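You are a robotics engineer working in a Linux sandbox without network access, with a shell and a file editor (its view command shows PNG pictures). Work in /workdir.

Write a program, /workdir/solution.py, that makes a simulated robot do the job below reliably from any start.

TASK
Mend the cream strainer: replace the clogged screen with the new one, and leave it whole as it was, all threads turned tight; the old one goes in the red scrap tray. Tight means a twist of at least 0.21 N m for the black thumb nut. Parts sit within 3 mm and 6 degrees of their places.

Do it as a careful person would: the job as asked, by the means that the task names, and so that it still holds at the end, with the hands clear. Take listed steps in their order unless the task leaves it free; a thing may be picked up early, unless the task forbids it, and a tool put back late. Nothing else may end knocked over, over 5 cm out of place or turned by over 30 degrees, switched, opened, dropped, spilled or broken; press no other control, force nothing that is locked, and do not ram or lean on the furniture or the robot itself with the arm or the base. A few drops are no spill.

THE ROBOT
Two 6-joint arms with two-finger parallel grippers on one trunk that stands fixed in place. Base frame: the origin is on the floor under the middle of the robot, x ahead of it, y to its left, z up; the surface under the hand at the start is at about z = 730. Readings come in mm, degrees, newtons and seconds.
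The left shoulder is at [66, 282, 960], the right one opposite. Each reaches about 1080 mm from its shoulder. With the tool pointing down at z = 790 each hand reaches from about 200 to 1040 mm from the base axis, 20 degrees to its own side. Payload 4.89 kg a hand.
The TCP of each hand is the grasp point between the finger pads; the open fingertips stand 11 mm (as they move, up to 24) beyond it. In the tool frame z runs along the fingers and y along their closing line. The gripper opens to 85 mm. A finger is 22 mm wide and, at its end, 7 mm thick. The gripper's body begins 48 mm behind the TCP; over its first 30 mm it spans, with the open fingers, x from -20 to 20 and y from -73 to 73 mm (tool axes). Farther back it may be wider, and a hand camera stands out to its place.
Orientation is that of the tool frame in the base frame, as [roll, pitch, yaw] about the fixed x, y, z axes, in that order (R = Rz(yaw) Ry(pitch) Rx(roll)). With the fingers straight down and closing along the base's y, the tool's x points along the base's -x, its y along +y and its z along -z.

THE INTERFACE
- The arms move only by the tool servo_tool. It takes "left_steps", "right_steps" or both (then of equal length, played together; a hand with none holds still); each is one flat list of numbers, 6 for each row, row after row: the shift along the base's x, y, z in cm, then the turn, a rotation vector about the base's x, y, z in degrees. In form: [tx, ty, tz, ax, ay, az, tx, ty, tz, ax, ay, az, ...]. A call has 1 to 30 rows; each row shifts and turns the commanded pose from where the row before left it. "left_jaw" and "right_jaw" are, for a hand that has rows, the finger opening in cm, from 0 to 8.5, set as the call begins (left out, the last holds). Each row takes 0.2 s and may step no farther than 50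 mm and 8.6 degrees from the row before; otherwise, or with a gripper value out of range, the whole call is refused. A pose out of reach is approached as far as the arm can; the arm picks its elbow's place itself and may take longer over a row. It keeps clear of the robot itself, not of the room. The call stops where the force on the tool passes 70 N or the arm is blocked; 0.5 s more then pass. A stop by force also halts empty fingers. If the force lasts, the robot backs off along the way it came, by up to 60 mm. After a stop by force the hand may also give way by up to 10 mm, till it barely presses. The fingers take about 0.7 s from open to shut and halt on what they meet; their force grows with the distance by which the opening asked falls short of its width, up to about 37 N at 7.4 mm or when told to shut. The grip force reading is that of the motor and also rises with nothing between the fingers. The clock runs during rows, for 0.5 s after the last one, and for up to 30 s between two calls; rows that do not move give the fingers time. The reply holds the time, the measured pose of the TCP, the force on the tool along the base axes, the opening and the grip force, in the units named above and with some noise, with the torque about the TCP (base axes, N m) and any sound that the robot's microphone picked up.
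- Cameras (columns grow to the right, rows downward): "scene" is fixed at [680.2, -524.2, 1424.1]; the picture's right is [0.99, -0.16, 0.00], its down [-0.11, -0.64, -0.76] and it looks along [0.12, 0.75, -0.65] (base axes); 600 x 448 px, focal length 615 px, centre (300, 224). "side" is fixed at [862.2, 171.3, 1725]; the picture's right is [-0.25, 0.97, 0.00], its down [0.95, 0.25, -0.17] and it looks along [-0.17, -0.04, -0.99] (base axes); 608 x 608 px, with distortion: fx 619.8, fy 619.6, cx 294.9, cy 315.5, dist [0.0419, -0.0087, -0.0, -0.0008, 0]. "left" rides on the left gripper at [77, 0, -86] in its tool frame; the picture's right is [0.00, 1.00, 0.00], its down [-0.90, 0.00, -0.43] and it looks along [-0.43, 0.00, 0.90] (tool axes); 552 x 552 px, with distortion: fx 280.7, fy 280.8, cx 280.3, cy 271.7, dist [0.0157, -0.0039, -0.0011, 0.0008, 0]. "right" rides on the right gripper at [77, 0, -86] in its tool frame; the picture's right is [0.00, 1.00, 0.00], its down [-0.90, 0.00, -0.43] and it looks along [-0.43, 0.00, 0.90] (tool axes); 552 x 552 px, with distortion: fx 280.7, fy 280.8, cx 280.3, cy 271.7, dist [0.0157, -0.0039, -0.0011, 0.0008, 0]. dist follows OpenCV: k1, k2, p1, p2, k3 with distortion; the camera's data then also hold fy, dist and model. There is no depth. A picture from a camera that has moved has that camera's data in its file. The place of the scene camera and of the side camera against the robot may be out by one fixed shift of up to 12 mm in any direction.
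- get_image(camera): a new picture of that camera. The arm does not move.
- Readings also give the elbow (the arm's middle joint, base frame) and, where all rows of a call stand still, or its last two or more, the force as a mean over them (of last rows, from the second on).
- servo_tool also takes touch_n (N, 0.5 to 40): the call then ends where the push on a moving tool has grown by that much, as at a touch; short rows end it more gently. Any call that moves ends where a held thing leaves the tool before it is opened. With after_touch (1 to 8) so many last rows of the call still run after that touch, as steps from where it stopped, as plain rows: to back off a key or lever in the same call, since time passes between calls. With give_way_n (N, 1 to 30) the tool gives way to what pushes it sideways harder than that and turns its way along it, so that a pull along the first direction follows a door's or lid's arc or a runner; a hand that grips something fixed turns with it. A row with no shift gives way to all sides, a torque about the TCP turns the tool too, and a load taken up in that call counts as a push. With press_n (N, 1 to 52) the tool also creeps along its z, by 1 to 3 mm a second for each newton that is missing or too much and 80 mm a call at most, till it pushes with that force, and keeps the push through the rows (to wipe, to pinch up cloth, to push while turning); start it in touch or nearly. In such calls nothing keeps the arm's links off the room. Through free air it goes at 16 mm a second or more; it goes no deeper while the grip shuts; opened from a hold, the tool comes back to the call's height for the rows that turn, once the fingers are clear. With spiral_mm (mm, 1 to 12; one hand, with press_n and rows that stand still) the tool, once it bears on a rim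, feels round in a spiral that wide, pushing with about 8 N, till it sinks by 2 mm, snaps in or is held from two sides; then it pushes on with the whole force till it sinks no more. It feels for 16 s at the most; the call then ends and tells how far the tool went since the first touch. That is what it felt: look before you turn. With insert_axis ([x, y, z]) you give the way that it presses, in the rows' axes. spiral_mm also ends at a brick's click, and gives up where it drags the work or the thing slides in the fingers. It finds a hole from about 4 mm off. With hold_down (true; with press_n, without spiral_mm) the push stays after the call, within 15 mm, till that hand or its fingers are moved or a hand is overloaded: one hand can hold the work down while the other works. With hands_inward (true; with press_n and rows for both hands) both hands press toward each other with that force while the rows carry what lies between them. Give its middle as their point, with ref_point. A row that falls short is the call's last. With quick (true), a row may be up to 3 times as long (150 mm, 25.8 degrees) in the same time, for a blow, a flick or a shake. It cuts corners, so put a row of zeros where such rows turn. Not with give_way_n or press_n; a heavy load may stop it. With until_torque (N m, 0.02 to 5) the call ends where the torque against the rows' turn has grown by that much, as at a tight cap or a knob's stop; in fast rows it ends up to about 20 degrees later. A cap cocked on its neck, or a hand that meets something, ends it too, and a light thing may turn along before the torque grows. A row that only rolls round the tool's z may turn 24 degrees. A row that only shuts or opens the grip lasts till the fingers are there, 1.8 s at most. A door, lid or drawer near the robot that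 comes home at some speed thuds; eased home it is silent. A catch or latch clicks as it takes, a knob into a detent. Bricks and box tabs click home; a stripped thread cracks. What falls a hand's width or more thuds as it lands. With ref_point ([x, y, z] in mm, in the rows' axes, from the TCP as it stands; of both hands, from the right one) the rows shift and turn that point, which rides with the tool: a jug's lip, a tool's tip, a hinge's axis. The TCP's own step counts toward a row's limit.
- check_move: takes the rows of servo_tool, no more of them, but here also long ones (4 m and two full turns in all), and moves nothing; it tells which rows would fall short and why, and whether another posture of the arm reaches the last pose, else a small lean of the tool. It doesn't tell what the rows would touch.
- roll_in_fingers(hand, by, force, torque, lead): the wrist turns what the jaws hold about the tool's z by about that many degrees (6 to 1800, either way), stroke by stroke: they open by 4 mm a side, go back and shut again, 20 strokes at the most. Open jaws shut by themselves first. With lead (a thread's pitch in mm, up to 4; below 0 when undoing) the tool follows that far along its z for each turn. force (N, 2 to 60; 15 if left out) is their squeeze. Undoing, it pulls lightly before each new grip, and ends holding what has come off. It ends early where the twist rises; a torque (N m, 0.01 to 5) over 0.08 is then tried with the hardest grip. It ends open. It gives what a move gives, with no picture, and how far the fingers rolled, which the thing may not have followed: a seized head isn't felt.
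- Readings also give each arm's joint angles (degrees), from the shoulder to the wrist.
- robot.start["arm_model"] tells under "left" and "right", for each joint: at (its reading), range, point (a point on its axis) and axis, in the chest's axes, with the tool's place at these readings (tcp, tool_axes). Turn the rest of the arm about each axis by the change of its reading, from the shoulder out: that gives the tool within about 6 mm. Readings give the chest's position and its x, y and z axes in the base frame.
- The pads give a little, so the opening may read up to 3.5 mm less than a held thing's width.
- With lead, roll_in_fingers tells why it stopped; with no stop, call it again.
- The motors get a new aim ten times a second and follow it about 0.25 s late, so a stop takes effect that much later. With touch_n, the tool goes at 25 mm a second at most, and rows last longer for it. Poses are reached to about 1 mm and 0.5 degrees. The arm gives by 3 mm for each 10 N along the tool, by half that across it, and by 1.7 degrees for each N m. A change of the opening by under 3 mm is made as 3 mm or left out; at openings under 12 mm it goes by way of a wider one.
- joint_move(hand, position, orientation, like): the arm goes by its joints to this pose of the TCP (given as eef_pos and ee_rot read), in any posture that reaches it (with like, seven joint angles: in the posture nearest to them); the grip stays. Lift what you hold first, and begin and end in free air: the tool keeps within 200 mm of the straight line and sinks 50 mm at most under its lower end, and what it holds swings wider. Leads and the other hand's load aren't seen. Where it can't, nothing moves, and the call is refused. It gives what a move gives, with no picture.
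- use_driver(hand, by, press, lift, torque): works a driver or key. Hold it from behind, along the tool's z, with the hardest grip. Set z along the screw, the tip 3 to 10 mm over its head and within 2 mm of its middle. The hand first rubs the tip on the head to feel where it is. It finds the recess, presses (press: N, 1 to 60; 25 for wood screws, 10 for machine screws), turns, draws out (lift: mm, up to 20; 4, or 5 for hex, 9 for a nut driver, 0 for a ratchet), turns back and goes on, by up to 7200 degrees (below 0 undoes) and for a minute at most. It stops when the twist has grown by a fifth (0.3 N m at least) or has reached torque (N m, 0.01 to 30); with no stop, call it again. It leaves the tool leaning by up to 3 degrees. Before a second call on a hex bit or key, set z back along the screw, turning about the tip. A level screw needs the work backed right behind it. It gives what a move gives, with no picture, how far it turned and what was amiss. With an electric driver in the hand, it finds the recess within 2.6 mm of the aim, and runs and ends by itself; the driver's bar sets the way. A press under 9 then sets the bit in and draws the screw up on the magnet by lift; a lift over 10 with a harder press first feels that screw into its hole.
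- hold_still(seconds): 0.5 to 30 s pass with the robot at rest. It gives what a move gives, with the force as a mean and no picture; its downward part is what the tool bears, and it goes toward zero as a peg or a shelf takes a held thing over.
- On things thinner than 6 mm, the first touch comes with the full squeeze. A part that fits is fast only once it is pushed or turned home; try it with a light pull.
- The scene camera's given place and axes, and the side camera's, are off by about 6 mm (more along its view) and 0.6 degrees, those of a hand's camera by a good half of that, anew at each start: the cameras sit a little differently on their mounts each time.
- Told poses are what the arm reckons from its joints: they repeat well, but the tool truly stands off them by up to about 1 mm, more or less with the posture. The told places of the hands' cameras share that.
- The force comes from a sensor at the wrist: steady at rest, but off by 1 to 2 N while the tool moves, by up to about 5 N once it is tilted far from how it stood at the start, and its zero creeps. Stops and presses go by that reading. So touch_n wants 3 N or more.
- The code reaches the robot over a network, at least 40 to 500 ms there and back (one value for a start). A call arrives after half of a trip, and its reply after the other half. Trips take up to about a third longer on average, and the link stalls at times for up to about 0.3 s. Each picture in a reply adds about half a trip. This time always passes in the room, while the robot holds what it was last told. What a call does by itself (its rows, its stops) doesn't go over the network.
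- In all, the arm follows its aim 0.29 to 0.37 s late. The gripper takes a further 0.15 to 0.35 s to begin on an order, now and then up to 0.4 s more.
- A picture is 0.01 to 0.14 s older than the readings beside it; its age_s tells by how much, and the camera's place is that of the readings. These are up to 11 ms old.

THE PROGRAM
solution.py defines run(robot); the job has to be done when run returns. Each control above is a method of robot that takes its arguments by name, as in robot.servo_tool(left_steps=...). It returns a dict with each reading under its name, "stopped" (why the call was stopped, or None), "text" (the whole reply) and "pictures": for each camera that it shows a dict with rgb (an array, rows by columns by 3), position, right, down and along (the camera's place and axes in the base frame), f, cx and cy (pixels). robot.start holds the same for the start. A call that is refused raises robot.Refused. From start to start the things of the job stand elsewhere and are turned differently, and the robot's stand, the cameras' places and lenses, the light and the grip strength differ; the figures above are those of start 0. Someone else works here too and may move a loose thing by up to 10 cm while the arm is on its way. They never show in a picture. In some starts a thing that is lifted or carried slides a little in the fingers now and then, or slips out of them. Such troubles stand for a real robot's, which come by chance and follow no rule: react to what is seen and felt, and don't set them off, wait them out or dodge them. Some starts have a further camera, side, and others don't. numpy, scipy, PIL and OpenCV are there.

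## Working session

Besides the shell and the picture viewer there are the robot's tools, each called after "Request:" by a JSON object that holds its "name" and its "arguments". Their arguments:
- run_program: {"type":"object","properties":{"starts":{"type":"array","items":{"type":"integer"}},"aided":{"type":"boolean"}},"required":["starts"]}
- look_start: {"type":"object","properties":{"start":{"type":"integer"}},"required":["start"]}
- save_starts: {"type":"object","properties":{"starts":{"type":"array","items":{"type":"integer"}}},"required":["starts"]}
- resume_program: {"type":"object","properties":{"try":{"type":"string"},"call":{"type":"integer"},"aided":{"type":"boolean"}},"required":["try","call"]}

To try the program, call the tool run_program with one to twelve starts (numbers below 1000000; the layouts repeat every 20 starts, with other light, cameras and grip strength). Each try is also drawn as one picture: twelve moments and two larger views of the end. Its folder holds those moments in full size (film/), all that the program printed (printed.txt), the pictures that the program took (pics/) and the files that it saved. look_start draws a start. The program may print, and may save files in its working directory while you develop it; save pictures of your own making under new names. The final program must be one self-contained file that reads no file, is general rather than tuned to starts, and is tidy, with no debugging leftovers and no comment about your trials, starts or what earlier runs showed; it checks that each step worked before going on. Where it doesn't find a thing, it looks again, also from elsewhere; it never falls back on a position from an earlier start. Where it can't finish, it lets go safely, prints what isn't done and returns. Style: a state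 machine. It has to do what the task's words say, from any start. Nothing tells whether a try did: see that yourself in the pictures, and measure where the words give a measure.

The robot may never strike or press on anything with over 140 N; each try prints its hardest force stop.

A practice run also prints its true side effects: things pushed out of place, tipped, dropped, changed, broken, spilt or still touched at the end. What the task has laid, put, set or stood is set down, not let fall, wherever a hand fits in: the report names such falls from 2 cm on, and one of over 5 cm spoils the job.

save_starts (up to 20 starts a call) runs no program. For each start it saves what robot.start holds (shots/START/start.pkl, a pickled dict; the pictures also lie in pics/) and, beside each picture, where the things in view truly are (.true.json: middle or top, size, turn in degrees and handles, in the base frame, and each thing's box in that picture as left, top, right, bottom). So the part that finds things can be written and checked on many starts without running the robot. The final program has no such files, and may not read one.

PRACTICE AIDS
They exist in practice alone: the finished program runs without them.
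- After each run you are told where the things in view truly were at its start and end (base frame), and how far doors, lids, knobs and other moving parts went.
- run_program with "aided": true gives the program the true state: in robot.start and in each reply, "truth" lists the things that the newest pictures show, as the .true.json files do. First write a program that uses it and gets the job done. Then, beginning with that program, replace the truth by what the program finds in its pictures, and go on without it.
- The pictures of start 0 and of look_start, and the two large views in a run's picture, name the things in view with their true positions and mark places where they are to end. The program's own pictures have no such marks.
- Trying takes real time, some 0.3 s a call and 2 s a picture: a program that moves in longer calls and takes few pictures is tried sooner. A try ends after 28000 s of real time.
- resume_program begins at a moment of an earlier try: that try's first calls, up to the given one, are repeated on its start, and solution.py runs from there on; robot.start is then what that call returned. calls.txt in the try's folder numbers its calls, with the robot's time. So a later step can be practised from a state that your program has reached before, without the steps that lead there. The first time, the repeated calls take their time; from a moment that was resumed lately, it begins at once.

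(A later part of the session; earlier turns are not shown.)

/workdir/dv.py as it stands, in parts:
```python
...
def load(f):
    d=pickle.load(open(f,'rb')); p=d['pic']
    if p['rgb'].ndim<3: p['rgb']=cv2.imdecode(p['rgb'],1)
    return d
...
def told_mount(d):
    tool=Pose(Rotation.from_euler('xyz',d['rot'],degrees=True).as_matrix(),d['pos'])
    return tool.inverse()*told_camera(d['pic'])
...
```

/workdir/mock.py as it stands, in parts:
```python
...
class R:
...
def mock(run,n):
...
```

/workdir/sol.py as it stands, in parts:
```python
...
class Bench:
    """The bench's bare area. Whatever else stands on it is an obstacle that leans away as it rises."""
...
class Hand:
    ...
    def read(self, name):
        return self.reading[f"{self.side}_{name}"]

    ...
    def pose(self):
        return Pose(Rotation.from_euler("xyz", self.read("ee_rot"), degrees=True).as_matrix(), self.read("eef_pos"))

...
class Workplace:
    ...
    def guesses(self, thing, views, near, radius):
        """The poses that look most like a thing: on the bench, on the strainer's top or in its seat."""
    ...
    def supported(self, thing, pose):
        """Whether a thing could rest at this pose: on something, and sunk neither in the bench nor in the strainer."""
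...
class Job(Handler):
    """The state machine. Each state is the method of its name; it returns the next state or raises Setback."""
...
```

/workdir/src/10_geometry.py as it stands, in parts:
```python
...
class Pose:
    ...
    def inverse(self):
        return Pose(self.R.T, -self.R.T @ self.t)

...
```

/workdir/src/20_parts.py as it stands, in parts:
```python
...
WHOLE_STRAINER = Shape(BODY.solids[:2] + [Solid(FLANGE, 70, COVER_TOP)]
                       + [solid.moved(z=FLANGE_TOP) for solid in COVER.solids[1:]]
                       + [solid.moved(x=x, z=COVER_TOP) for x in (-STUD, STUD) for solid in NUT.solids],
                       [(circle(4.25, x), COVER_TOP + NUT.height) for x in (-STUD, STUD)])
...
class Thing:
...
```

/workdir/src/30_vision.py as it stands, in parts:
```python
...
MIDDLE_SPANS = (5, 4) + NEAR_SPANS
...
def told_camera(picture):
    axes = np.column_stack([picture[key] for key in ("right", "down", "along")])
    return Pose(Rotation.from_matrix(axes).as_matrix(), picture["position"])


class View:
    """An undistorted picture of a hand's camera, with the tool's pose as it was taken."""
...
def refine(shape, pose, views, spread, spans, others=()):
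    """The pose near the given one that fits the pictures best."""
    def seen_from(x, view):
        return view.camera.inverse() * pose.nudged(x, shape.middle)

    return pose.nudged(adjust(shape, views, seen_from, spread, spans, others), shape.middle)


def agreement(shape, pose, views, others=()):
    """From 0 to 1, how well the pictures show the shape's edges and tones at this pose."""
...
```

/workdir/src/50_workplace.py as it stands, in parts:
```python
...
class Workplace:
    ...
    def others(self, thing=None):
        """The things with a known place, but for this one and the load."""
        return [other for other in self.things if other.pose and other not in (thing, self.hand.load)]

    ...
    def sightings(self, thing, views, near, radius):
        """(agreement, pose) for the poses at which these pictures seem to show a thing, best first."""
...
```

```bash
cd /workdir && cat src/70_job.py; cat dev_shim.py; cat build.sh mock.py sm.sh ev.sh; ls runs/014_start104 runs/014_start104/pics | head -60; cat runs/014_start104/printed.txt
```

```text
# ---------------------------------------------------------------- the job

LOOKOUTS = ((660, 60), (660, -60), (620, 200), (620, -200), (520, 0), (760, 0))
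MOST_SETBACKS = 5      # in one state


class State(Enum):
    FIND_STRAINER = "find the strainer"
    SURVEY = "calibrate the cameras and survey the bench"
    FIND_SPARES = "find the scrap tray and the new screen"
    UNDO_NUTS = "undo the thumb nuts"
    TAKE_OFF_COVER = "take off the cover"
    TAKE_OUT_RETAINER = "take out the retainer"
    SCRAP_OLD_SCREEN = "put the clogged screen in the scrap tray"
    FIT_NEW_SCREEN = "fit the new screen"
    FIT_RETAINER = "fit the retainer"
    FIT_COVER = "fit the cover"
    FIT_NUTS = "screw on the thumb nuts"
    TIGHTEN_NUTS = "tighten the thumb nuts"
    INSPECT = "inspect the work"
    RECOVER = "recover from a setback"
    GIVE_UP = "give up"
    DONE = "done"


STEPS = list(State)[:list(State).index(State.RECOVER)]


class Job(Handler):
    """The state machine. Each state is the method of its name; it returns the next state or raises Setback."""

    def __init__(self, robot):
        super().__init__(robot)
        self.step = STEPS[0]       # the step that is under way, also while recovering
        self.setbacks = dict.fromkeys(STEPS, 0)
        self.lost = []
        self.survey_views = []
        self.run_down = set()

    def run(self):
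        state = self.step
        while state is not State.DONE:
            if state in STEPS:
                self.step = state
            try:
                state = getattr(self, state.name.lower())()
            except (Setback, self.robot.Refused) as setback:
                state = self.note(setback)

    def note(self, setback):
        print(f"Setback in '{self.step.value}': {setback}")
        lost = getattr(setback, "lost", None)
        if lost and lost not in self.lost:
            self.lost.append(lost)
        self.setbacks[self.step] += 1
        return State.RECOVER if self.setbacks[self.step] <= MOST_SETBACKS else State.GIVE_UP

    def find_strainer(self):
        self.use(self.hands[1])
        whole, views = Thing("strainer", WHOLE_STRAINER), []
        for place in LOOKOUTS:
            views.append(self.look_from(place, HIGH + 30, 0))
            pose = len(views) > 1 and self.pick_out(whole, views[-2:], np.array(place), 450)
            if pose:
                self.place_strainer(pose.at_height(self.z))
                return State.SURVEY
        raise Setback("the strainer is nowhere to be seen")

    def survey(self):
        views = []
        for hand in reversed(self.hands):
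            self.use(hand)
            views = self.calibrate(gauge_height=not views) + views
        self.survey_views = views
        return State.FIND_SPARES

    def find_spares(self):
        self.bench = Bench(self.survey_views, self.body.pose, self.others())
        for thing in (self.tray, self.new_screen):
            thing.pose = self.pick_out(thing, self.survey_views[:3], self.body.middle, 350)
            if not thing.pose:
                self.search(thing)
        self.bench = Bench(self.survey_views, self.body.pose, self.others())
        return State.UNDO_NUTS

    def put_aside(self, part):
        if self.on_strainer(part):
            self.fetch(part, self.body.middle, upright=False)
            self.park()

    def undo_nuts(self):
        for nut in self.nuts:
            self.put_aside(nut)
        return State.TAKE_OFF_COVER

    def take_off_cover(self):
        self.put_aside(self.cover)
        return State.TAKE_OUT_RETAINER

    def take_out_retainer(self):
        self.put_aside(self.retainer)
        return State.SCRAP_OLD_SCREEN

    def scrap_old_screen(self):
        self.put_in_tray(self.old_screen)
        return State.FIT_NEW_SCREEN

    def put_in_tray(self, part):
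        self.fetch(part, self.tray.middle, upright=False)
        self.travel(self.placing([self.tray.middle], self.z + TRAY_FLOOR))
        self.confirm(self.tray)
        target = self.placing([self.tray.middle], self.z + TRAY_FLOOR)
        if self.hand.move(target.shifted(UP * 45), 5, touch_n=5):
            raise Setback(f"the {part.name} met something over the tray", self.tray)
        self.confirm(self.tray)
        self.lower(target)
        self.check_tray(part)

    def check_tray(self, part):
        view = self.look_from(self.tray.middle, LOW, 0)
        self.confirm(self.tray, view)
        self.confirm(part, view)
        if not self.in_tray(part):
            raise Setback(f"the {part.name} isn't in the tray", part)

    def fit_new_screen(self):
        self.fit(self.new_screen)
        return State.FIT_RETAINER

    def fit_retainer(self):
        self.fit(self.retainer)
        return State.FIT_COVER

    def fit_cover(self):
        self.fit(self.cover)
        return State.FIT_NUTS

    def fit_nuts(self):
        for nut in self.nuts:
            if nut not in self.run_down:
                self.screw_on(nut)
                self.run_down.add(nut)
        return State.TIGHTEN_NUTS

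    def tighten_nuts(self):
        for nut in reversed(self.nuts):
            self.tighten(nut)
        return State.INSPECT

    def inspect(self):
        if not self.in_tray(self.old_screen):
            self.put_in_tray(self.old_screen)
        views = self.look_round(self.body.middle, LOW)
        for part in (self.cover, *self.nuts):
            others = self.others(part)
            pose = refine(part.shape, self.seat(part), views, (1, 1, 4, 0, 0, 1), FAR_SPANS, others)
            if agreement(part.shape, pose, views, others) < PLAUSIBLE or pose.t[2] > self.seat(part).t[2] + 2.5:
                raise Setback(f"the {part.name} doesn't sit as it should")
        self.check_tray(self.old_screen)
        self.travel(self.hand.rest)
        print("The strainer is mended, and the clogged screen is in the scrap tray.")
        return State.DONE

    def recover(self):
        while self.lost:
            self.search(self.lost[0])
            self.lost.pop(0)
        if self.hand.load:
            self.park()
        return self.step

    def give_up(self):
        for action in (self.let_go, lambda: self.travel(self.hand.rest)):
            try:
                action()
            except (Setback, self.robot.Refused) as setback:
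                print(f"While giving up: {setback}")
        print("Not done:", "; ".join(step.value for step in STEPS[STEPS.index(self.step):]))
        return State.DONE

    def let_go(self):
        if self.hand.load:
            self.park()


def run(robot):
    Job(robot).run()


# ======== dev shim (practice only) ========
import pickle as _pk, time as _time, traceback as _tb
_TN = {'first thumb nut': 'black thumb nut', 'second thumb nut': 'black thumb nut', 'cover': 'strainer cover', 'retainer': 'screen retainer',
       'new screen': 'new screen', 'clogged screen': 'clogged screen', 'scrap tray': 'red scrap tray', 'strainer': 'strainer cover'}
class _D: log = None; n = 0; truth = None; job = None; t = 0
def _log(*a): print(f'{_D.t:6.1f}', *a, file=_D.log, flush=True)
def _r(v, k=1): return np.round(np.asarray(v, float), k).tolist()
def _true(thing, pose=None):
    pose = pose or thing.pose
    ts = [t for t in _D.truth or [] if t['name'] == _TN[thing.name]]
    if not ts or pose is None: return ''
    m = pose(thing.shape.middle); t = min(ts, key=lambda t: np.linalg.norm(np.array(t['centre']) - m))
    return f"ERR {_r(m - t['centre'])} tilt {pose.tilt:.0f}/{t['tilt']} yaw {wrap(pose.yaw):.1f}/{t['yaw']}"
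class _Robot:
    def __init__(s, r): s._r = r; s.start = r.start; s.Refused = r.Refused; s.calls = 0
    def __getattr__(s, name):
        f = getattr(s._r, name)
        def g(**k):
            r = f(**k); s.calls += 1; _D.t = r.get('t', _D.t)
            if name == 'get_image':
                tr = r.get('truth'); _D.truth = tr['things'] if isinstance(tr, dict) else tr; _D.pic = r['pictures'][k['camera']]
            elif name == 'servo_tool':
                h = 'left' if 'left_steps' in k else 'right'; st = np.reshape(k[h + '_steps'], (-1, 6))
                snd = [l for l in r['text'].split('\n') if 'sound' in l.lower() or 'heard' in l.lower()]
                _log(' ', s.calls, h[0], len(st), _r(st.sum(0) * (10, 10, 10, 1, 1, 1)), {a: b for a, b in k.items() if 'steps' not in a} or '', '->', r[h + '_eef_pos'], r[h + '_ee_rot'], 'F', r[h + '_force'], 'Mz', r[h + '_moment'][2],
                     'o', r[h + '_opening'], 'j7', r[h + '_joint angles'][-1], (r['stopped'] or '')[11:70], snd or '')
            return r
        return g
def _wrap(cls, name, after=None, before=None):
    f = getattr(cls, name)
    def g(self, *a, **k):
        if before: before(self, *a, **k)
        r = f(self, *a, **k)
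        if after: after(self, r, *a, **k)
        return r
    setattr(cls, name, g)
def _looked(hand, view, *a, **k):
    p = dict(_D.pic); p['rgb'] = cv2.imencode('.png', p['rgb'])[1]; J = _D.job
    _pk.dump(dict(pic=p, truth=_D.truth, hand=hand.side, opening=hand.opening, tool=(view.tool.R, view.tool.t), mount=(hand.mount.R, hand.mount.t), colour=view.bench_colour,
                  load=hand.load and hand.load.name, things={t.name: (t.pose.R, t.pose.t) for t in J.things if t.pose}), open(f'v{_D.n:03d}.pkl', 'wb'))
    view.n = _D.n; _D.n += 1
_wrap(Hand, 'look', _looked)
_agreement = agreement
_D.scores = []
def agreement(*a, **k):
    s = _agreement(*a, **k); _D.scores.append(round(float(s), 2)); return s
def _clear(*a, **k): _D.scores = []
_wrap(Workplace, 'confirm', lambda s, r, thing, *a: _log('CONFIRM', _D.n - 1, thing.name, _D.scores, _true(thing)), _clear)
def _far(thing, r): return [round(float(a), 2) for a, p in r if np.linalg.norm(p(thing.shape.middle) - r[0][1](thing.shape.middle)) > 8][:2]
_wrap(Workplace, 'sightings', lambda s, r, thing, views, *a: _log('PICK', [v.n for v in views], thing.name, *((round(float(r[0][0]), 2), _far(thing, r), _r(r[0][1](thing.shape.middle), 0), _true(thing, r[0][1])) if r else ('none', max(_D.scores, default=0)))), _clear)
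_wrap(Handler, 'approach', None, lambda s, part, g, w: part.pose.tilt > 6 and _log('GRASP', part.name, 'lean', round(180 - g.tilt), 'w', w, 'cost', round(s.crowding(g, w, part)), 'rights', s.rights(part, g)))
_wrap(Workplace, 'calibrate', lambda s, r, *a, **k: _log('CALIB', s.hand.side, _D.scores, _r(s.body.pose.t, 2), round(s.body.pose.yaw, 2), 'mount', _r(s.hand.mount.t - s.hand.told_mount.t), _true(s.cover)), _clear)
_wrap(Hand, 'sight_load', lambda s, r, *a: _log('SIGHT', _D.n - 1, s.load.name, _D.scores, 'in_hand', _r(s.in_hand.t), _true(s.load)), _clear)
_wrap(Job, 'note', None, lambda s, e: _log('SETBACK', e, _D.scores[-2:], 'view', _D.n - 1, getattr(e, 'lost', None) and _true(e.lost)))
_wrap(Handler, 'insert', lambda s, r, part, home: _log('HOME', part.name, _r(part.pose.t[2] - s.z - home)))
_wrap(Handler, 'lower', lambda s, r, target: _log('DOWN', _r(s.hand.pose.t - target.t)))
def _spun(hand, r, angle, step=22, **k):
    if step < 2 or (r and 'until_torque' in k):
        hand.robot.get_image(camera=hand.side); _log('TWIST', 'slow' if step < 2 else 'fast', r, 'Mz', hand.read('moment')[2], 'grip', hand.read('finger_force'), _true(hand.load)[-6:])
_wrap(Hand, 'spin', _spun)
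for _s in State:
    if _s is not State.DONE: _wrap(Job, _s.name.lower(), None, lambda s, _n=_s.name: _log('STATE', _n))
def run(robot):
    _D.log = open('log.txt', 'w'); r = _Robot(robot); t0 = _time.time()
    if 'START' in globals(): r.start = _pk.load(open(f'/workdir/shots/{START}/start.pkl', 'rb'))
    _D.job = Job(r)
    if 'START' in globals():
        now = robot.hold_still(seconds=0.5)
        for h in _D.job.hands: h.reading = now
    try: DEV(_D.job) if 'DEV' in globals() else _D.job.run()
    except Exception: print(_tb.format_exc()[-900:])
    print('sim', _D.t, 'real', round(_time.time() - t0), 'pics', _D.n)

#!/bin/bash
# build.sh: sol.py only; build.sh dev [extra.py]: solution.py with shim; build.sh final: solution.py pure
cd /workdir; cat src/*.py | python3 -c "
import sys,re
s=sys.stdin.read(); s=re.sub(r'\n+(# -{20,})',r'\n\n\n\1',s); open('sol.py','w').write(s)"
python3 -m pyflakes sol.py 2>/dev/null
[ "$1" = dev ] && cat sol.py dev_shim.py $2 > solution.py
[ "$1" = final ] && cp sol.py solution.py
python3 -c "import sol"; awk 'length>120{print FILENAME": "FNR" too long"}' sol.py; exit 0
from t7 import *
import time
class R:
    Refused=KeyError
def mock(run,n):
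    r=R(); r.start=pickle.load(open(f'shots/{int(run.split("start")[1])%20}/start.pkl','rb')); job=Job(r)
    ds=[load(f'runs/{run}/v{k:03d}.pkl') for k in range(15)]+[load(f'runs/{run}/v{n:03d}.pkl')]
    H={h.side:h for h in job.hands}
    for h in job.hands:
        d=[d for d in ds if d['hand']==h.side][-1]; h.mount=Pose(*d['mount']); h.strainer=Pose(*d['things']['strainer'])
    def things(d):
        for t in job.things:
            if t.name in d['things']: t.pose=Pose(*d['things'][t.name])
    things(ds[14]); job.z=job.body.pose.t[2]
    job.survey_views=[View(d['pic'],Pose(*d['tool']),H[d['hand']].mount,d['opening'],d['colour']) for d in ds[8:14]+ds[2:8]]
    job.bench=Bench(job.survey_views,job.body.pose,job.others()); things(ds[-1])
    return job
#!/bin/bash
# short summary of dev logs
for d in "$@"; do echo "== $d"; python3 - $d/log.txt <<'P'
import sys,re
L=open(sys.argv[1]).read().split('\n'); lo={}
for l in L:
    m=re.search(r'(CONFIRM|SIGHT) (\d+) (.*?) \[(.*?)\].*?(?:ERR \[(.*?)\]|$)',l)
    if m and m[4]:
        s=max(map(float,m[4].split(','))); k=m[3].split()[-1] if 'screen' not in m[3] else m[3].split()[0]; lo[k]=min(lo.get(k,1),s)
        e=list(map(float,m[5].split(','))) if m[5] else [0,0,0]
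        if (max(abs(e[0]),abs(e[1]))>1.3 or abs(e[2])>2) and 'tray' not in l: print(l[:170])
    elif re.search('SETBACK|PICK|RECOVER|GIVE|TWIST|sound|CALIB',l): print(l[:170])
print('lowest',lo,'HOME',[l.split()[-1] for l in L if 'HOME' in l],'inserts',sum('SIGHT' in l for l in L)-10)
P
done
#!/bin/bash
grep -v "^ *[0-9.]* *[0-9]* [lr] " $1/log.txt | grep -v "STATE RECOVER" | python3 -c "
import sys,re
for l in sys.stdin:
    m=re.search(r'CONFIRM.*?\[(.*?)\] ERR \[(.*?)\]',l)
    if m and max(map(float,(m[1] or '1').split(',')))>0.6 and max(abs(float(x)) for x in m[2].split(','))<1.6: continue
    print(l.rstrip()[:165])"
runs/014_start104:
calls.txt
film
film.png
pics
printed.txt
solution.py

runs/014_start104/pics:
000_left.json
000_left.png
000_right.json
000_right.png
000_scene.json
000_scene.png
000_side.json
000_side.png
003_right.json
003_right.png
006_right.json
006_right.png
009_right.json
009_right.png
012_right.json
012_right.png
015_right.json
015_right.png
018_right.json
018_right.png
021_right.json
021_right.png
023_right.json
023_right.png
026_right.json
026_right.png
029_right.json
029_right.png
032_right.json
032_right.png
035_right.json
035_right.png
038_right.json
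038_right.png
040_right.json
040_right.png
043_right.json
043_right.png
046_right.json
046_right.png
049_right.json
049_right.png
052_right.json
052_right.png
055_right.json
055_right.png
057_right.json
057_right.png
060_right.json
060_right.png
062_right.json
Setback in 'find the strainer': the strainer is nowhere to be seen
Setback in 'find the strainer': the strainer is nowhere to be seen
Setback in 'find the strainer': the strainer is nowhere to be seen
Setback in 'find the strainer': the strainer is nowhere to be seen
Setback in 'find the strainer': the strainer is nowhere to be seen
Setback in 'find the strainer': the strainer is nowhere to be seen
Not done: find the strainer; calibrate the cameras and survey the bench; find the scrap tray and the new screen; undo the thumb nuts; take off the cover; take out the retainer; put the clogged screen in the scrap tray; fit the new screen; fit the retainer; fit the cover; screw on the thumb nuts; tighten the thumb nuts; inspect the work
```

```bash
cd /workdir && cat t6.py t7.py | head -80; cat runs/014_start104/pics/003_right.json; head -12 runs/014_start104/calls.txt | cut -c1-200; diff src_v1/50_workplace.py src/50_workplace.py | head -150
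```

```text
from dv import *
import sys
def vw(d):
    v=View(d['pic'],Pose(*d['tool']),Pose(*d['mount']),d['opening'],d['colour']); return v
SH={'first thumb nut':NUT,'second thumb nut':NUT,'cover':COVER,'retainer':RETAINER,'new screen':NEW_SCREEN,'clogged screen':OLD_SCREEN,'scrap tray':TRAY,'strainer':BODY}
if __name__=='__main__':
    ims=[]
    for n in map(int,sys.argv[2].split(',')):
        d=load(f'{sys.argv[1]}/v{n:03d}.pkl'); v=vw(d)
        nm=sys.argv[3] if len(sys.argv)>3 else d['load']
        ims.append(overlay(v,[(SH[nm],Pose(*d['things'][nm]))],sc=2,size=260))
    sheet(ims,3)
from t6 import *
TN = {'first thumb nut': 'black thumb nut', 'second thumb nut': 'black thumb nut', 'cover': 'strainer cover', 'retainer': 'screen retainer','new screen': 'new screen', 'clogged screen': 'clogged screen','scrap tray':'red scrap tray'}
def truth(d,nm):
    ts=[t for t in d['truth'] if t['name']==TN[nm]]
    if not ts: return None
    m=Pose(*d['things'][nm])(SH[nm].middle)
    return min(ts,key=lambda t:np.linalg.norm(np.array(t['centre'])-m))
if __name__=='__main__':
  for r in sys.argv[1:]:
    print(r)
    for f in sorted(glob.glob(r+'/v*.pkl')):
        d=pickle.load(open(f,'rb'))
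        if d['load'] and 'nut' not in d['load'] or d['load'] and int(f[-7:-4])<60:
            t=truth(d,d['load']); T=Pose(*d['tool'])
            if t: print(' ',f[-7:-4],d['load'],T.inverse()(np.array(t['centre'],float)).round(1),t['tilt'],round(T.tilt-180,1))
{"position": [582.8, 61.3, 1146.5], "right": [-0.0002, 1.0, 0.0007], "down": [0.9033, -0.0001, 0.4289], "along": [0.4289, 0.0006, -0.9033], "f": 280.7, "cx": 280.3, "cy": 271.7, "fy": 280.8, "dist": [0.0157, -0.0039, -0.0011, 0.0008, 0], "model": "radial", "age_s": 0.032}1 2.1 s servo_tool
2 4.6 s servo_tool
3 4.7 s get_image
4 6.4 s servo_tool
5 6.5 s get_image
6 28.1 s servo_tool
7 28.1 s get_image
8 50.8 s servo_tool
9 50.8 s get_image
10 72.7 s servo_tool
11 72.7 s get_image
12 95.4 s servo_tool
6a7
> PLAUSIBLE, CLEAR, CONVINCING = 0.42, 0.55, 0.7      # degrees of agreement with the pictures
22,23c23,24
<         self.cover = Part("cover", COVER, False, (0, 180), seat=(0, 0, FLANGE_TOP), entry=STUD_TOP,
<                           hold=35, width=48, waists=((3, 54),))
---
>         self.cover = Part("cover", COVER, False, (0, 97, 180), seat=(0, 0, FLANGE_TOP), entry=STUD_TOP,
>                           hold=35, width=48, waists=((22, 48),))
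25c26
<                              entry=SCREEN_TOP, hold=38, width=16, waists=((9.5, 37),))
---
>                              entry=SCREEN_TOP, hold=38, width=16, waists=((9.3, 37),))
81c82
<         score, pose = max(((agreement(shape, pose, views, others), pose) for pose in poses), key=lambda fit: fit[0])
---
>         score, pose = ranked(shape, poses, views, others)[0]
106a108,127
>     def supported(self, thing, pose):
>         """Whether a thing could rest at this pose: on something, and sunk neither in the bench nor in the strainer."""
>         if isinstance(thing, Part) and pose.tilt < 6 and apart(pose.t, self.seat(thing).t) < 5:
>             return pose.t[2] > self.seat(thing).t[2] - 3
>         points = pose(thing.shape.points)
>         gaps = {other: other.gaps(points).min() for other in self.others(thing)}
>         height = points[:, 2].min() - self.z
>         return min(height, gaps.get(self.body, 0)) > -2.5 and min(height, *gaps.values(), 9) < 3
> 
>     def sightings(self, thing, views, near, radius):
>         """(agreement, pose) for the poses at which these pictures seem to show a thing, best first."""
>         shape, others, found = thing.shape, self.others(thing), []
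>         for guess in self.guesses(thing, views, near, radius):
>             level = refine(shape, guess, views, (5, 5, 0, 0, 0, 5), MIDDLE_SPANS, others)
>             slack = 5 if guess.tilt > 6 else 0
>             free = refine(shape, level, views, (2, 2, 3, slack, slack, 3), MIDDLE_SPANS, others)
>             found += [(agreement(shape, pose, views, others) - doubt, pose)
>                       for pose, doubt in ((level, 0), (free, 0.06)) if self.supported(thing, pose)]
>         return sorted((entry for entry in found if entry[0] > PLAUSIBLE), key=lambda entry: -entry[0])
> 
108,119c129,131
<         """The pose at which these pictures show a thing, or None."""
<         shape, others = thing.shape, self.others(thing)
<         best, best_score = None, thing.bar
<         for pose in self.guesses(thing, views, near, radius):
<             slack = 5 if pose.tilt > 6 else 0
<             pose = refine(shape, pose, views, (5, 5, 2, slack, slack, 5), MIDDLE_SPANS, others)
<             score = agreement(shape, pose, views, others)
<             if score > best_score:
<                 best, best_score = pose, score
<         if best and abs(best(shape.corners)[:, 2].min() - self.z) < 2.5:
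<             return shape.resting(best.R, best(shape.middle), self.z)
<         return best
---
>         """The pose at which these pictures show a thing clearly, or None."""
>         found = self.sightings(thing, views, near, radius)
>         return found[0][1] if found and found[0][0] > CLEAR else None
122,130c134,144
<         """Find a thing, first from above where it last was and then from elsewhere."""
<         last = (thing if thing.pose else self.body).middle
<         for offset in SEARCH_OFFSETS:
<             place = last + (*offset, 0)
<             pose = self.pick_out(thing, self.look_round(place, HIGH), place, 280)
<             if pose:
<                 place = pose(thing.shape.middle)
<                 pose = self.pick_out(thing, self.look_round(place, LOW), place, 30)
<             if pose:
---
>         """Find a thing, first from above where it last was and then from elsewhere. Each lead gets a close look."""
>         last, leads, found = (thing if thing.pose else self.body).middle, [], []
>         for count, offset in enumerate(SEARCH_OFFSETS):
>             place, enough = last + (*offset, 0), CONVINCING - 0.04 * count
>             for _, lead in self.sightings(thing, self.look_round(place, HIGH), place, 280)[:4]:
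>                 spot = lead(thing.shape.middle)
>                 if not any(score > enough for score, _ in found) and all(apart(spot, old) > 15 for old in leads):
>                     leads.append(spot)
>                     found += self.sightings(thing, self.look_round(spot, LOW), spot, 30)
>             score, pose = max(found, key=lambda entry: entry[0], default=(0, None))
>             if score > enough:
132c146
<                     thing.bar *= 0.8       # it hadn't moved, so it is merely hard to see
---
>                     thing.bar *= 0.5       # it hadn't moved, so it is merely hard to see
183c197
<         if agreement(WHOLE_STRAINER, self.body.pose, views) < 0.55:
---
>         if agreement(WHOLE_STRAINER, self.body.pose, views) < CLEAR:
190c204
<         if agreement(WHOLE_STRAINER, self.body.pose, views) < 0.55:
---
>         if agreement(WHOLE_STRAINER, self.body.pose, views) < CLEAR:
```

```bash
cd /workdir && cat > t13.py <<'E'
from mock import *
import json, sol
def pic(run,n,side):
    p=json.load(open(f'runs/{run}/pics/{n:03d}_{side}.json')); p['rgb']=cv2.imread(f'runs/{run}/pics/{n:03d}_{side}.png')[...,::-1].copy(); return p
def view(job,run,n,side,col=None):
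    h=[h for h in job.hands if h.side==side][0]; p=pic(run,n,side)
    return View(p,told_camera(p)*h.told_mount.inverse(),h.mount,85,col)
if __name__=='__main__':
    r=R(); r.start=pickle.load(open('shots/4/start.pkl','rb')); job=Job(r)
    a=view(job,'014_start104',3,'right'); b=view(job,'014_start104',6,'right',a.bench_colour) if 0 else view(job,'014_start104',[int(f[-13:-10]) for f in sorted(glob.glob('runs/014_start104/pics/*_right.png'))][2],'right',a.bench_colour)
    whole=Thing('strainer',WHOLE_STRAINER); t0=time.time()
    for g in job.guesses(whole,[a,b],np.array((660,-60)),450)[:5]:
        level = refine(whole.shape, g, [a,b], (5, 5, 0, 0, 0, 5), MIDDLE_SPANS, [])
        print(level.t.round(1),round(agreement(whole.shape,level,[a,b]),2),job.supported(whole,level),level(whole.shape.points)[:,2].min()-job.z)
    print(time.time()-t0)
E
python3 t13.py
```

```text
[695.   53.3 730. ] 0.81 False 5.0
[ 948.2 -114.5  730. ] 0.31 False 5.0
[ 944.1 -193.1  730. ] 0.24 False 5.0
[752.6 108.4 730. ] 0.24 False 5.0
[671.8  58.2 730. ] 0.31 False 5.0
15.318407773971558
```

```bash
cd /workdir && python3 - <<'E'
import re
p='src/50_workplace.py'; s=open(p).read()
s=s.replace("""        points = pose(thing.shape.points)
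        gaps = {other""","""        points = pose(np.vstack([thing.shape.points, thing.shape.corners]))
        gaps = {other""")
open(p,'w').write(s)
E
./build.sh; cat > t14.py <<'E'
from mock import *
import sys
for run in sys.argv[1:]:
    job=mock(run,14)
    truth_={t.name:t.pose for t in job.things}
    job.tray.pose=job.new_screen.pose=None
    job.bench=Bench(job.survey_views,job.body.pose,job.others())
    for th in (job.tray,job.new_screen):
        t0=time.time(); f=job.sightings(th,job.survey_views[:3],job.body.middle,350)
        print(run,th.name,[(round(s,2),(p(th.shape.middle)-truth_[th.name](th.shape.middle)).round(1).tolist()) for s,p in f[:4]],round(time.time()-t0))
        th.pose=f[0][1] if f else None
E
python3 t14.py 010_start0 010_start1 & python3 t14.py 010_start2 010_start12; wait; python3 t13.py
```

```text
010_start0 scrap tray [(np.float64(0.68), [-0.1, 0.2, 0.0]), (np.float64(0.62), [0.0, -0.0, -0.9]), (np.float64(0.51), [-12.5, -0.6, 0.0]), (np.float64(0.45), [-12.3, -0.8, -0.9])] 16
010_start0 new screen [(np.float64(0.7), [-0.3, -0.3, 0.0]), (np.float64(0.65), [-0.0, 0.0, -2.0]), (np.float64(0.51), [222.0, -30.7, -16.5]), (np.float64(0.47), [224.5, -32.1, -16.5])] 26
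010_start1 scrap tray [(np.float64(0.7), [-0.0, 0.3, 0.0]), (np.float64(0.65), [-0.0, -0.0, -1.1]), (np.float64(0.45), [9.8, 6.3, 0.0])] 19
010_start1 new screen [(np.float64(0.73), [-0.2, -0.5, 2.9]), (np.float64(0.48), [160.9, -128.4, -13.6]), (np.float64(0.47), [161.2, -129.7, -13.6]), (np.float64(0.46), [160.9, -128.6, -13.4])] 27
010_start2 scrap tray [(np.float64(0.73), [0.1, 0.3, 0.0]), (np.float64(0.67), [-0.1, -0.0, -1.6]), (np.float64(0.49), [-11.6, 5.5, 0.0]), (np.float64(0.48), [-13.2, -5.2, -1.7])] 17
010_start2 new screen [(np.float64(0.69), [0.0, -0.1, 0.0]), (np.float64(0.62), [-0.1, 0.0, -1.9]), (np.float64(0.43), [341.6, -301.3, -16.5]), (np.float64(0.43), [367.4, 54.6, -12.5])] 29
010_start12 scrap tray [(np.float64(0.66), [-0.1, 0.1, 0.0]), (np.float64(0.59), [-0.0, 0.0, -0.3]), (np.float64(0.51), [-2.1, 1.2, 0.0]), (np.float64(0.5), [-7.4, 10.0, 0.0])] 18
010_start12 new screen [(np.float64(0.71), [0.2, -0.4, 0.0]), (np.float64(0.67), [-0.0, 0.0, -1.7]), (np.float64(0.47), [266.9, -88.0, -16.5]), (np.float64(0.46), [307.9, -307.8, -16.5])] 26
[695.   53.3 730. ] 0.81 True 5.0
[ 948.2 -114.5  730. ] 0.31 True 5.0
[ 944.1 -193.1  730. ] 0.24 True 5.0
[752.6 108.4 730. ] 0.24 True 5.0
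[671.8  58.2 730. ] 0.31 True 5.0
14.019805669784546
```

```bash
cd /workdir && ./build.sh dev && echo ok
```

```text
ok
```

Request:
{"name": "run_program", "arguments": {"starts": [6,7,8], "aided": true}}

```text
start 6: the program ran to its end; ended at 954 s after 413 calls; force stops 0; side effects: none; picture: runs/015_start6/film.png
truly, at the start (base frame, mm): new screen middle [651.0, -87.0, 765.0], turned 119.0 degrees; strainer cover middle [700.0, 55.0, 825.0], turned -90.0 degrees; black thumb nut middle [700.0, 113.0, 832.0], turned -90.0 degrees; black thumb nut middle [700.0, -3.0, 832.0], turned -90.0 degrees; scrap top [760.0, -145.0, 734.0], turned -90.0 degrees; pink mould sleeve middle [650.0, -330.0, 752.0], turned -90.0 degrees; blue mould sleeve middle [700.0, -330.0, 752.0], turned -90.0 degrees; filling plate middle [565.0, -363.0, 737.0], turned -90.0 degrees; blue mould sleeve middle [650.0, -380.0, 752.0], turned -90.0 degrees; dial thermometer middle [749.0, -381.0, 763.0], turned -90.0 degrees; pink mould sleeve middle [700.0, -380.0, 752.0], turned -90.0 degrees; red scrap tray middle [760.0, -145.0, 745.0], turned -90.0 degrees; sleeve rack middle [700.0, -380.0, 741.0], turned -90.0 degrees; pink mould sleeve middle [650.0, -430.0, 752.0], turned -90.0 degrees; blue mould sleeve middle [700.0, -430.0, 752.0], turned -90.0 degrees; blue eye shadow middle [615.0, 404.0, 734.0], turned -90.0 degrees
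truly, at the end (base frame, mm): new screen middle [700.0, 54.0, 787.0], turned 117.0 degrees; strainer cover middle [700.0, 54.0, 825.0], turned -90.0 degrees; black thumb nut middle [700.0, 113.0, 832.0], turned -93.0 degrees; black thumb nut middle [700.0, -3.0, 832.0], turned 169.0 degrees; clogged screen middle [759.0, -144.0, 769.0], turned -110.0 degrees; scrap top [760.0, -145.0, 734.0], turned -90.0 degrees; filling plate middle [565.0, -363.0, 737.0], turned -90.0 degrees; pink mould sleeve middle [650.0, -430.0, 752.0], turned -90.0 degrees; blue eye shadow middle [615.0, 404.0, 734.0], turned -90.0 degrees; blue mould sleeve middle [650.0, -380.0, 752.0], turned -90.0 degrees; grey eye shadow middle [615.0, 461.0, 734.0], turned -90.0 degrees; pink mould sleeve middle [650.0, -330.0, 752.0], turned -90.0 degrees; gold eye shadow middle [615.0, 518.0, 734.0], turned -90.0 degrees; blue mould sleeve middle [700.0, -430.0, 752.0], turned -90.0 degrees; pink mould sleeve middle [700.0, -380.0, 752.0], turned -90.0 degrees; pink eye shadow middle [615.0, 575.0, 734.0], turned -90.0 degrees
Setback in 'fit the new screen': the new screen isn't where it was
The strainer is mended, and the clogged screen is in the scrap tray.
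sim 953.7 real 1504 pics 68

start 7: the program ran to its end; ended at 881 s after 403 calls; force stops 0; side effects: none; picture: runs/015_start7/film.png
truly, at the start (base frame, mm): new screen middle [810.0, -49.0, 765.0], turned 131.0 degrees; strainer cover middle [700.0, 5.0, 825.0], turned -90.0 degrees; black thumb nut middle [700.0, 63.0, 832.0], turned -90.0 degrees; black thumb nut middle [700.0, -53.0, 832.0], turned -90.0 degrees; scrap top [760.0, -195.0, 734.0], turned -90.0 degrees; pink mould sleeve middle [650.0, -380.0, 752.0], turned -90.0 degrees; blue mould sleeve middle [650.0, -430.0, 752.0], turned -90.0 degrees; filling plate middle [565.0, -413.0, 737.0], turned -90.0 degrees; blue mould sleeve middle [700.0, -380.0, 752.0], turned -90.0 degrees; dial thermometer middle [749.0, -431.0, 763.0], turned -90.0 degrees; pink mould sleeve middle [700.0, -430.0, 752.0], turned -90.0 degrees; pink mould sleeve middle [650.0, -480.0, 752.0], turned -90.0 degrees; sleeve rack middle [700.0, -430.0, 741.0], turned -90.0 degrees; blue mould sleeve middle [700.0, -480.0, 752.0], turned -90.0 degrees; red scrap tray middle [760.0, -195.0, 745.0], turned -90.0 degrees; blue eye shadow middle [615.0, 354.0, 734.0], turned -90.0 degrees
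truly, at the end (base frame, mm): new screen middle [699.0, 6.0, 787.0], turned -151.0 degrees; strainer cover middle [700.0, 5.0, 825.0], turned -90.0 degrees; black thumb nut middle [700.0, 63.0, 832.0], turned -21.0 degrees; black thumb nut middle [700.0, -53.0, 832.0], turned 178.0 degrees; clogged screen middle [758.0, -193.0, 769.0], turned -109.0 degrees; scrap top [760.0, -195.0, 734.0], turned -90.0 degrees; filling plate middle [565.0, -413.0, 737.0], turned -90.0 degrees; grey eye shadow middle [615.0, 411.0, 734.0], turned -90.0 degrees; blue mould sleeve middle [650.0, -430.0, 752.0], turned -90.0 degrees; pink mould sleeve middle [650.0, -380.0, 752.0], turned -90.0 degrees; gold eye shadow middle [615.0, 468.0, 734.0], turned -90.0 degrees; pink mould sleeve middle [650.0, -480.0, 752.0], turned -90.0 degrees; blue eye shadow middle [615.0, 354.0, 734.0], turned -90.0 degrees; pink eye shadow middle [615.0, 525.0, 734.0], turned -90.0 degrees; pink mould sleeve middle [700.0, -430.0, 752.0], turned -90.0 degrees; blue mould sleeve middle [700.0, -380.0, 752.0], turned -90.0 degrees
The strainer is mended, and the clogged screen is in the scrap tray.
sim 880.5 real 1314 pics 67

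start 8: the program ran to its end; ended at 892 s after 438 calls; force stops 0; side effects: none; picture: runs/015_start8/film.png
truly, at the start (base frame, mm): new screen middle [735.0, 221.0, 765.0], turned -48.0 degrees; strainer cover middle [700.0, -45.0, 825.0], turned -90.0 degrees; black thumb nut middle [700.0, 13.0, 832.0], turned -90.0 degrees; black thumb nut middle [700.0, -103.0, 832.0], turned -90.0 degrees; scrap top [672.0, -188.0, 734.0], turned 177.0 degrees; red scrap tray middle [672.0, -188.0, 745.0], turned 177.0 degrees; blue eye shadow middle [615.0, 304.0, 734.0], turned -90.0 degrees; pink mould sleeve middle [650.0, -430.0, 752.0], turned -90.0 degrees; brown eye shadow middle [677.0, 304.0, 734.0], turned -90.0 degrees; grey eye shadow middle [615.0, 361.0, 734.0], turned -90.0 degrees; filling plate middle [565.0, -463.0, 737.0], turned -90.0 degrees; blue mould sleeve middle [700.0, -430.0, 752.0], turned -90.0 degrees; cream eye shadow middle [677.0, 361.0, 734.0], turned -90.0 degrees; green eye shadow middle [739.0, 304.0, 734.0], turned -90.0 degrees; blue mould sleeve middle [650.0, -480.0, 752.0], turned -90.0 degrees; gold eye shadow middle [615.0, 418.0, 734.0], turned -90.0 degrees
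truly, at the end (base frame, mm): new screen middle [700.0, -45.0, 787.0], turned 12.0 degrees; strainer cover middle [700.0, -45.0, 825.0], turned -90.0 degrees; black thumb nut middle [700.0, 13.0, 832.0], turned -99.0 degrees; black thumb nut middle [700.0, -103.0, 832.0], turned -142.0 degrees; clogged screen middle [670.0, -188.0, 769.0], turned -90.0 degrees; scrap top [672.0, -188.0, 734.0], turned 177.0 degrees; filling plate middle [565.0, -463.0, 737.0], turned -90.0 degrees; pink mould sleeve middle [650.0, -430.0, 752.0], turned -90.0 degrees; blue mould sleeve middle [650.0, -480.0, 752.0], turned -90.0 degrees; pink mould sleeve middle [650.0, -530.0, 752.0], turned -90.0 degrees; blue eye shadow middle [615.0, 304.0, 734.0], turned -90.0 degrees; blue mould sleeve middle [700.0, -430.0, 752.0], turned -90.0 degrees; pink mould sleeve middle [700.0, -480.0, 752.0], turned -90.0 degrees; cream eye shadow middle [677.0, 361.0, 734.0], turned -90.0 degrees; blue mould sleeve middle [700.0, -530.0, 752.0], turned -90.0 degrees; sleeve rack middle [700.0, -480.0, 741.0], turned -90.0 degrees
Setback in 'fit the cover': the cover won't go home
The strainer is mended, and the clogged screen is in the scrap tray.
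sim 892.0 real 1364 pics 68
```

```bash
cd /workdir && ./sm.sh runs/015_start6 runs/015_start7 runs/015_start8
```

```text
== runs/015_start6
   6.8 PICK [0, 1] strainer 0.84 [] [701.0, 52.0, 790.0] ERR [0.8, -3.3, -35.0] tilt 0/0 yaw 90.0/-90.0
  56.0 CALIB right [0.86, 0.87] [700.71, 54.19, 730.57] 89.32 mount [-0.4, 3.3, -2.5] ERR [0.7, -0.8, 0.6] tilt 0/0 yaw 89.3/-90.0
  83.0 CALIB left [0.84, 0.88] [700.2, 54.73, 730.57] 90.14 mount [-1.5, -2.5, -7.1] ERR [0.2, -0.3, 0.6] tilt 0/0 yaw 90.1/-90.0
  83.0 PICK [8, 9, 10] scrap tray 0.66 [0.48, 0.48] [759.0, -144.0, 746.0] ERR [-0.5, 1.0, 0.6] tilt 0/0 yaw 90.1/-90.0
  83.0 PICK [8, 9, 10] new screen 0.7 [0.49] [652.0, -87.0, 766.0] ERR [1.1, -0.3, 0.6] tilt 0/0 yaw -1.0/119.0
 439.5 SETBACK the new screen isn't where it was [0.01, 0.01] view 27 ERR [32.1, 87.7, -0.4] tilt 0/5 yaw -1.0/118.0
 439.5 STATE RECOVER
 449.5 PICK [28, 29, 30] new screen 0.7 [0.63] [693.0, 9.0, 749.0] ERR [74.5, 185.9, -15.9] tilt 90/0 yaw -89.7/118.0
 485.9 PICK [31, 32, 33] new screen none 0.38
 504.0 PICK [34, 35, 36] new screen 0.85 [] [619.0, -177.0, 766.0] ERR [0.1, -0.3, 0.6] tilt 0/0 yaw 1.3/118.0
 711.5 TWIST fast True Mz -0.14 grip 43.5 /-73.0
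 834.0 TWIST fast True Mz -0.11 grip 43.7 -163.0
 857.6 TWIST slow False Mz 0.49 grip 42.2 /179.0
 867.8 TWIST slow False Mz 0.18 grip 44.1 /173.0
 878.7 TWIST slow False Mz 0.16 grip 43.5 /172.0
 890.3 TWIST slow False Mz 0.26 grip 43.9 /170.0
 901.4 TWIST slow False Mz 0.24 grip 43.7 /169.0
 921.9 TWIST slow False Mz 0.41 grip 42.0 /-84.0
 932.3 TWIST slow False Mz 0.27 grip 43.6 /-93.0
lowest {'nut': 0.75, 'cover': 0.86, 'retainer': 0.69, 'clogged': 0.68, 'tray': 0.68, 'new': 0.73} HOME ['0.0', '0.1', '0.3', '0.9', '0.9'] inserts -5
== runs/015_start7
   7.1 PICK [0, 1] strainer 0.88 [] [701.0, 8.0, 790.0] ERR [1.0, 3.1, -35.0] tilt 0/0 yaw 90.3/-90.0
  55.3 CALIB right [0.87, 0.88] [699.54, 5.7, 729.67] 91.85 mount [2.1, -4.6, 1.7] ERR [-0.5, 0.7, -0.3] tilt 0/0 yaw 91.9/-90.0
  81.5 CALIB left [0.81, 0.81] [699.28, 5.19, 729.67] 90.76 mount [2.9, -3.5, -3.6] ERR [-0.7, 0.2, -0.3] tilt 0/0 yaw 90.8/-90.0
  81.5 PICK [8, 9, 10] scrap tray 0.66 [0.47, 0.44] [761.0, -193.0, 745.0] ERR [0.6, 2.0, -0.3] tilt 0/0 yaw 90.8/-90.0
  81.5 PICK [8, 9, 10] new screen 0.44 [0.43] [956.0, -63.0, 748.0] ERR [145.7, -14.3, -16.8] tilt 90/0 yaw -170.0/131.0
 120.5 PICK [14, 15, 16] new screen 0.46 [0.45, 0.43] [955.0, -63.0, 748.0] ERR [145.5, -14.2, -16.8] tilt 90/0 yaw -169.4/131.0
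 152.9 PICK [17, 18, 19] new screen none 0.38
 164.8 PICK [20, 21, 22] new screen 0.74 [] [809.0, -49.0, 765.0] ERR [-0.7, -0.1, -0.3] tilt 0/0 yaw -1.4/131.0
 600.7 SIGHT 54 first thumb nut [0.83, 0.22, 0.22, 0.15, 0.31, 0.25, 0.16, 0.18] in_hand [-0.5, 0.0, 39.7] ERR [-1.2, 0.0, -3.0] tilt 0/0 yaw 122.7/1.0
 683.8 TWIST fast True Mz -0.2 grip 40.2 5/-5.0
 796.3 TWIST fast True Mz -0.15 grip 40.2 -160.0
 819.1 TWIST slow False Mz 0.64 grip 41.9 /179.0
 828.5 TWIST slow False Mz 0.59 grip 41.1 /178.0
 848.4 TWIST slow False Mz 0.5 grip 42.4 /-19.0
 859.7 TWIST slow False Mz 0.53 grip 41.8 /-21.0
lowest {'nut': 0.72, 'cover': 0.76, 'retainer': 0.56, 'clogged': 0.8, 'tray': 0.72, 'new': 0.77} HOME ['0.2', '0.0', '0.1', '-2.5', '0.9'] inserts -5
== runs/015_start8
   6.8 PICK [0, 1] strainer 0.69 [] [692.0, -47.0, 790.0] ERR [-7.9, -1.8, -35.0] tilt 0/0 yaw 89.9/-90.0
  57.1 CALIB right [0.86, 0.87] [699.43, -45.69, 729.97] 91.8 mount [-6.4, -3.1, 7.7] ERR [-0.6, -0.7, -0.0] tilt 0/0 yaw 91.8/-90.0
  82.6 CALIB left [0.88, 0.89] [699.74, -45.16, 729.97] 89.82 mount [-3.0, 1.2, 0.4] ERR [-0.3, -0.2, -0.0] tilt 0/0 yaw 89.8/-90.0
  82.6 PICK [8, 9, 10] scrap tray 0.69 [0.46] [670.0, -187.0, 745.0] ERR [-2.0, 0.6, -0.0] tilt 0/0 yaw 176.6/177.0
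  82.6 PICK [8, 9, 10] new screen 0.65 [0.54, 0.54] [735.0, 220.0, 765.0] ERR [0.1, -0.9, -0.0] tilt 0/0 yaw 0.6/-48.0
 531.7 SETBACK the cover won't go home [0.3, 0.28] view 46 None
 531.7 STATE RECOVER
 681.5 TWIST fast True Mz -0.21 grip 44.2 /-82.0
 806.9 TWIST fast True Mz -0.16 grip 44.6 -122.0
 831.8 TWIST slow False Mz 0.37 grip 45.0 -140.0
 841.2 TWIST slow True Mz -0.11 grip 42.8 -142.0
 864.0 TWIST slow False Mz 0.29 grip 44.5 /-94.0
 871.3 TWIST slow True Mz -0.32 grip 44.4 /-99.0
lowest {'nut': 0.76, 'cover': 0.55, 'retainer': 0.63, 'clogged': 0.74, 'tray': 0.7, 'new': 0.7} HOME ['0.0', '0.2', '-0.0', '0.6', '3.5'] inserts 2
```

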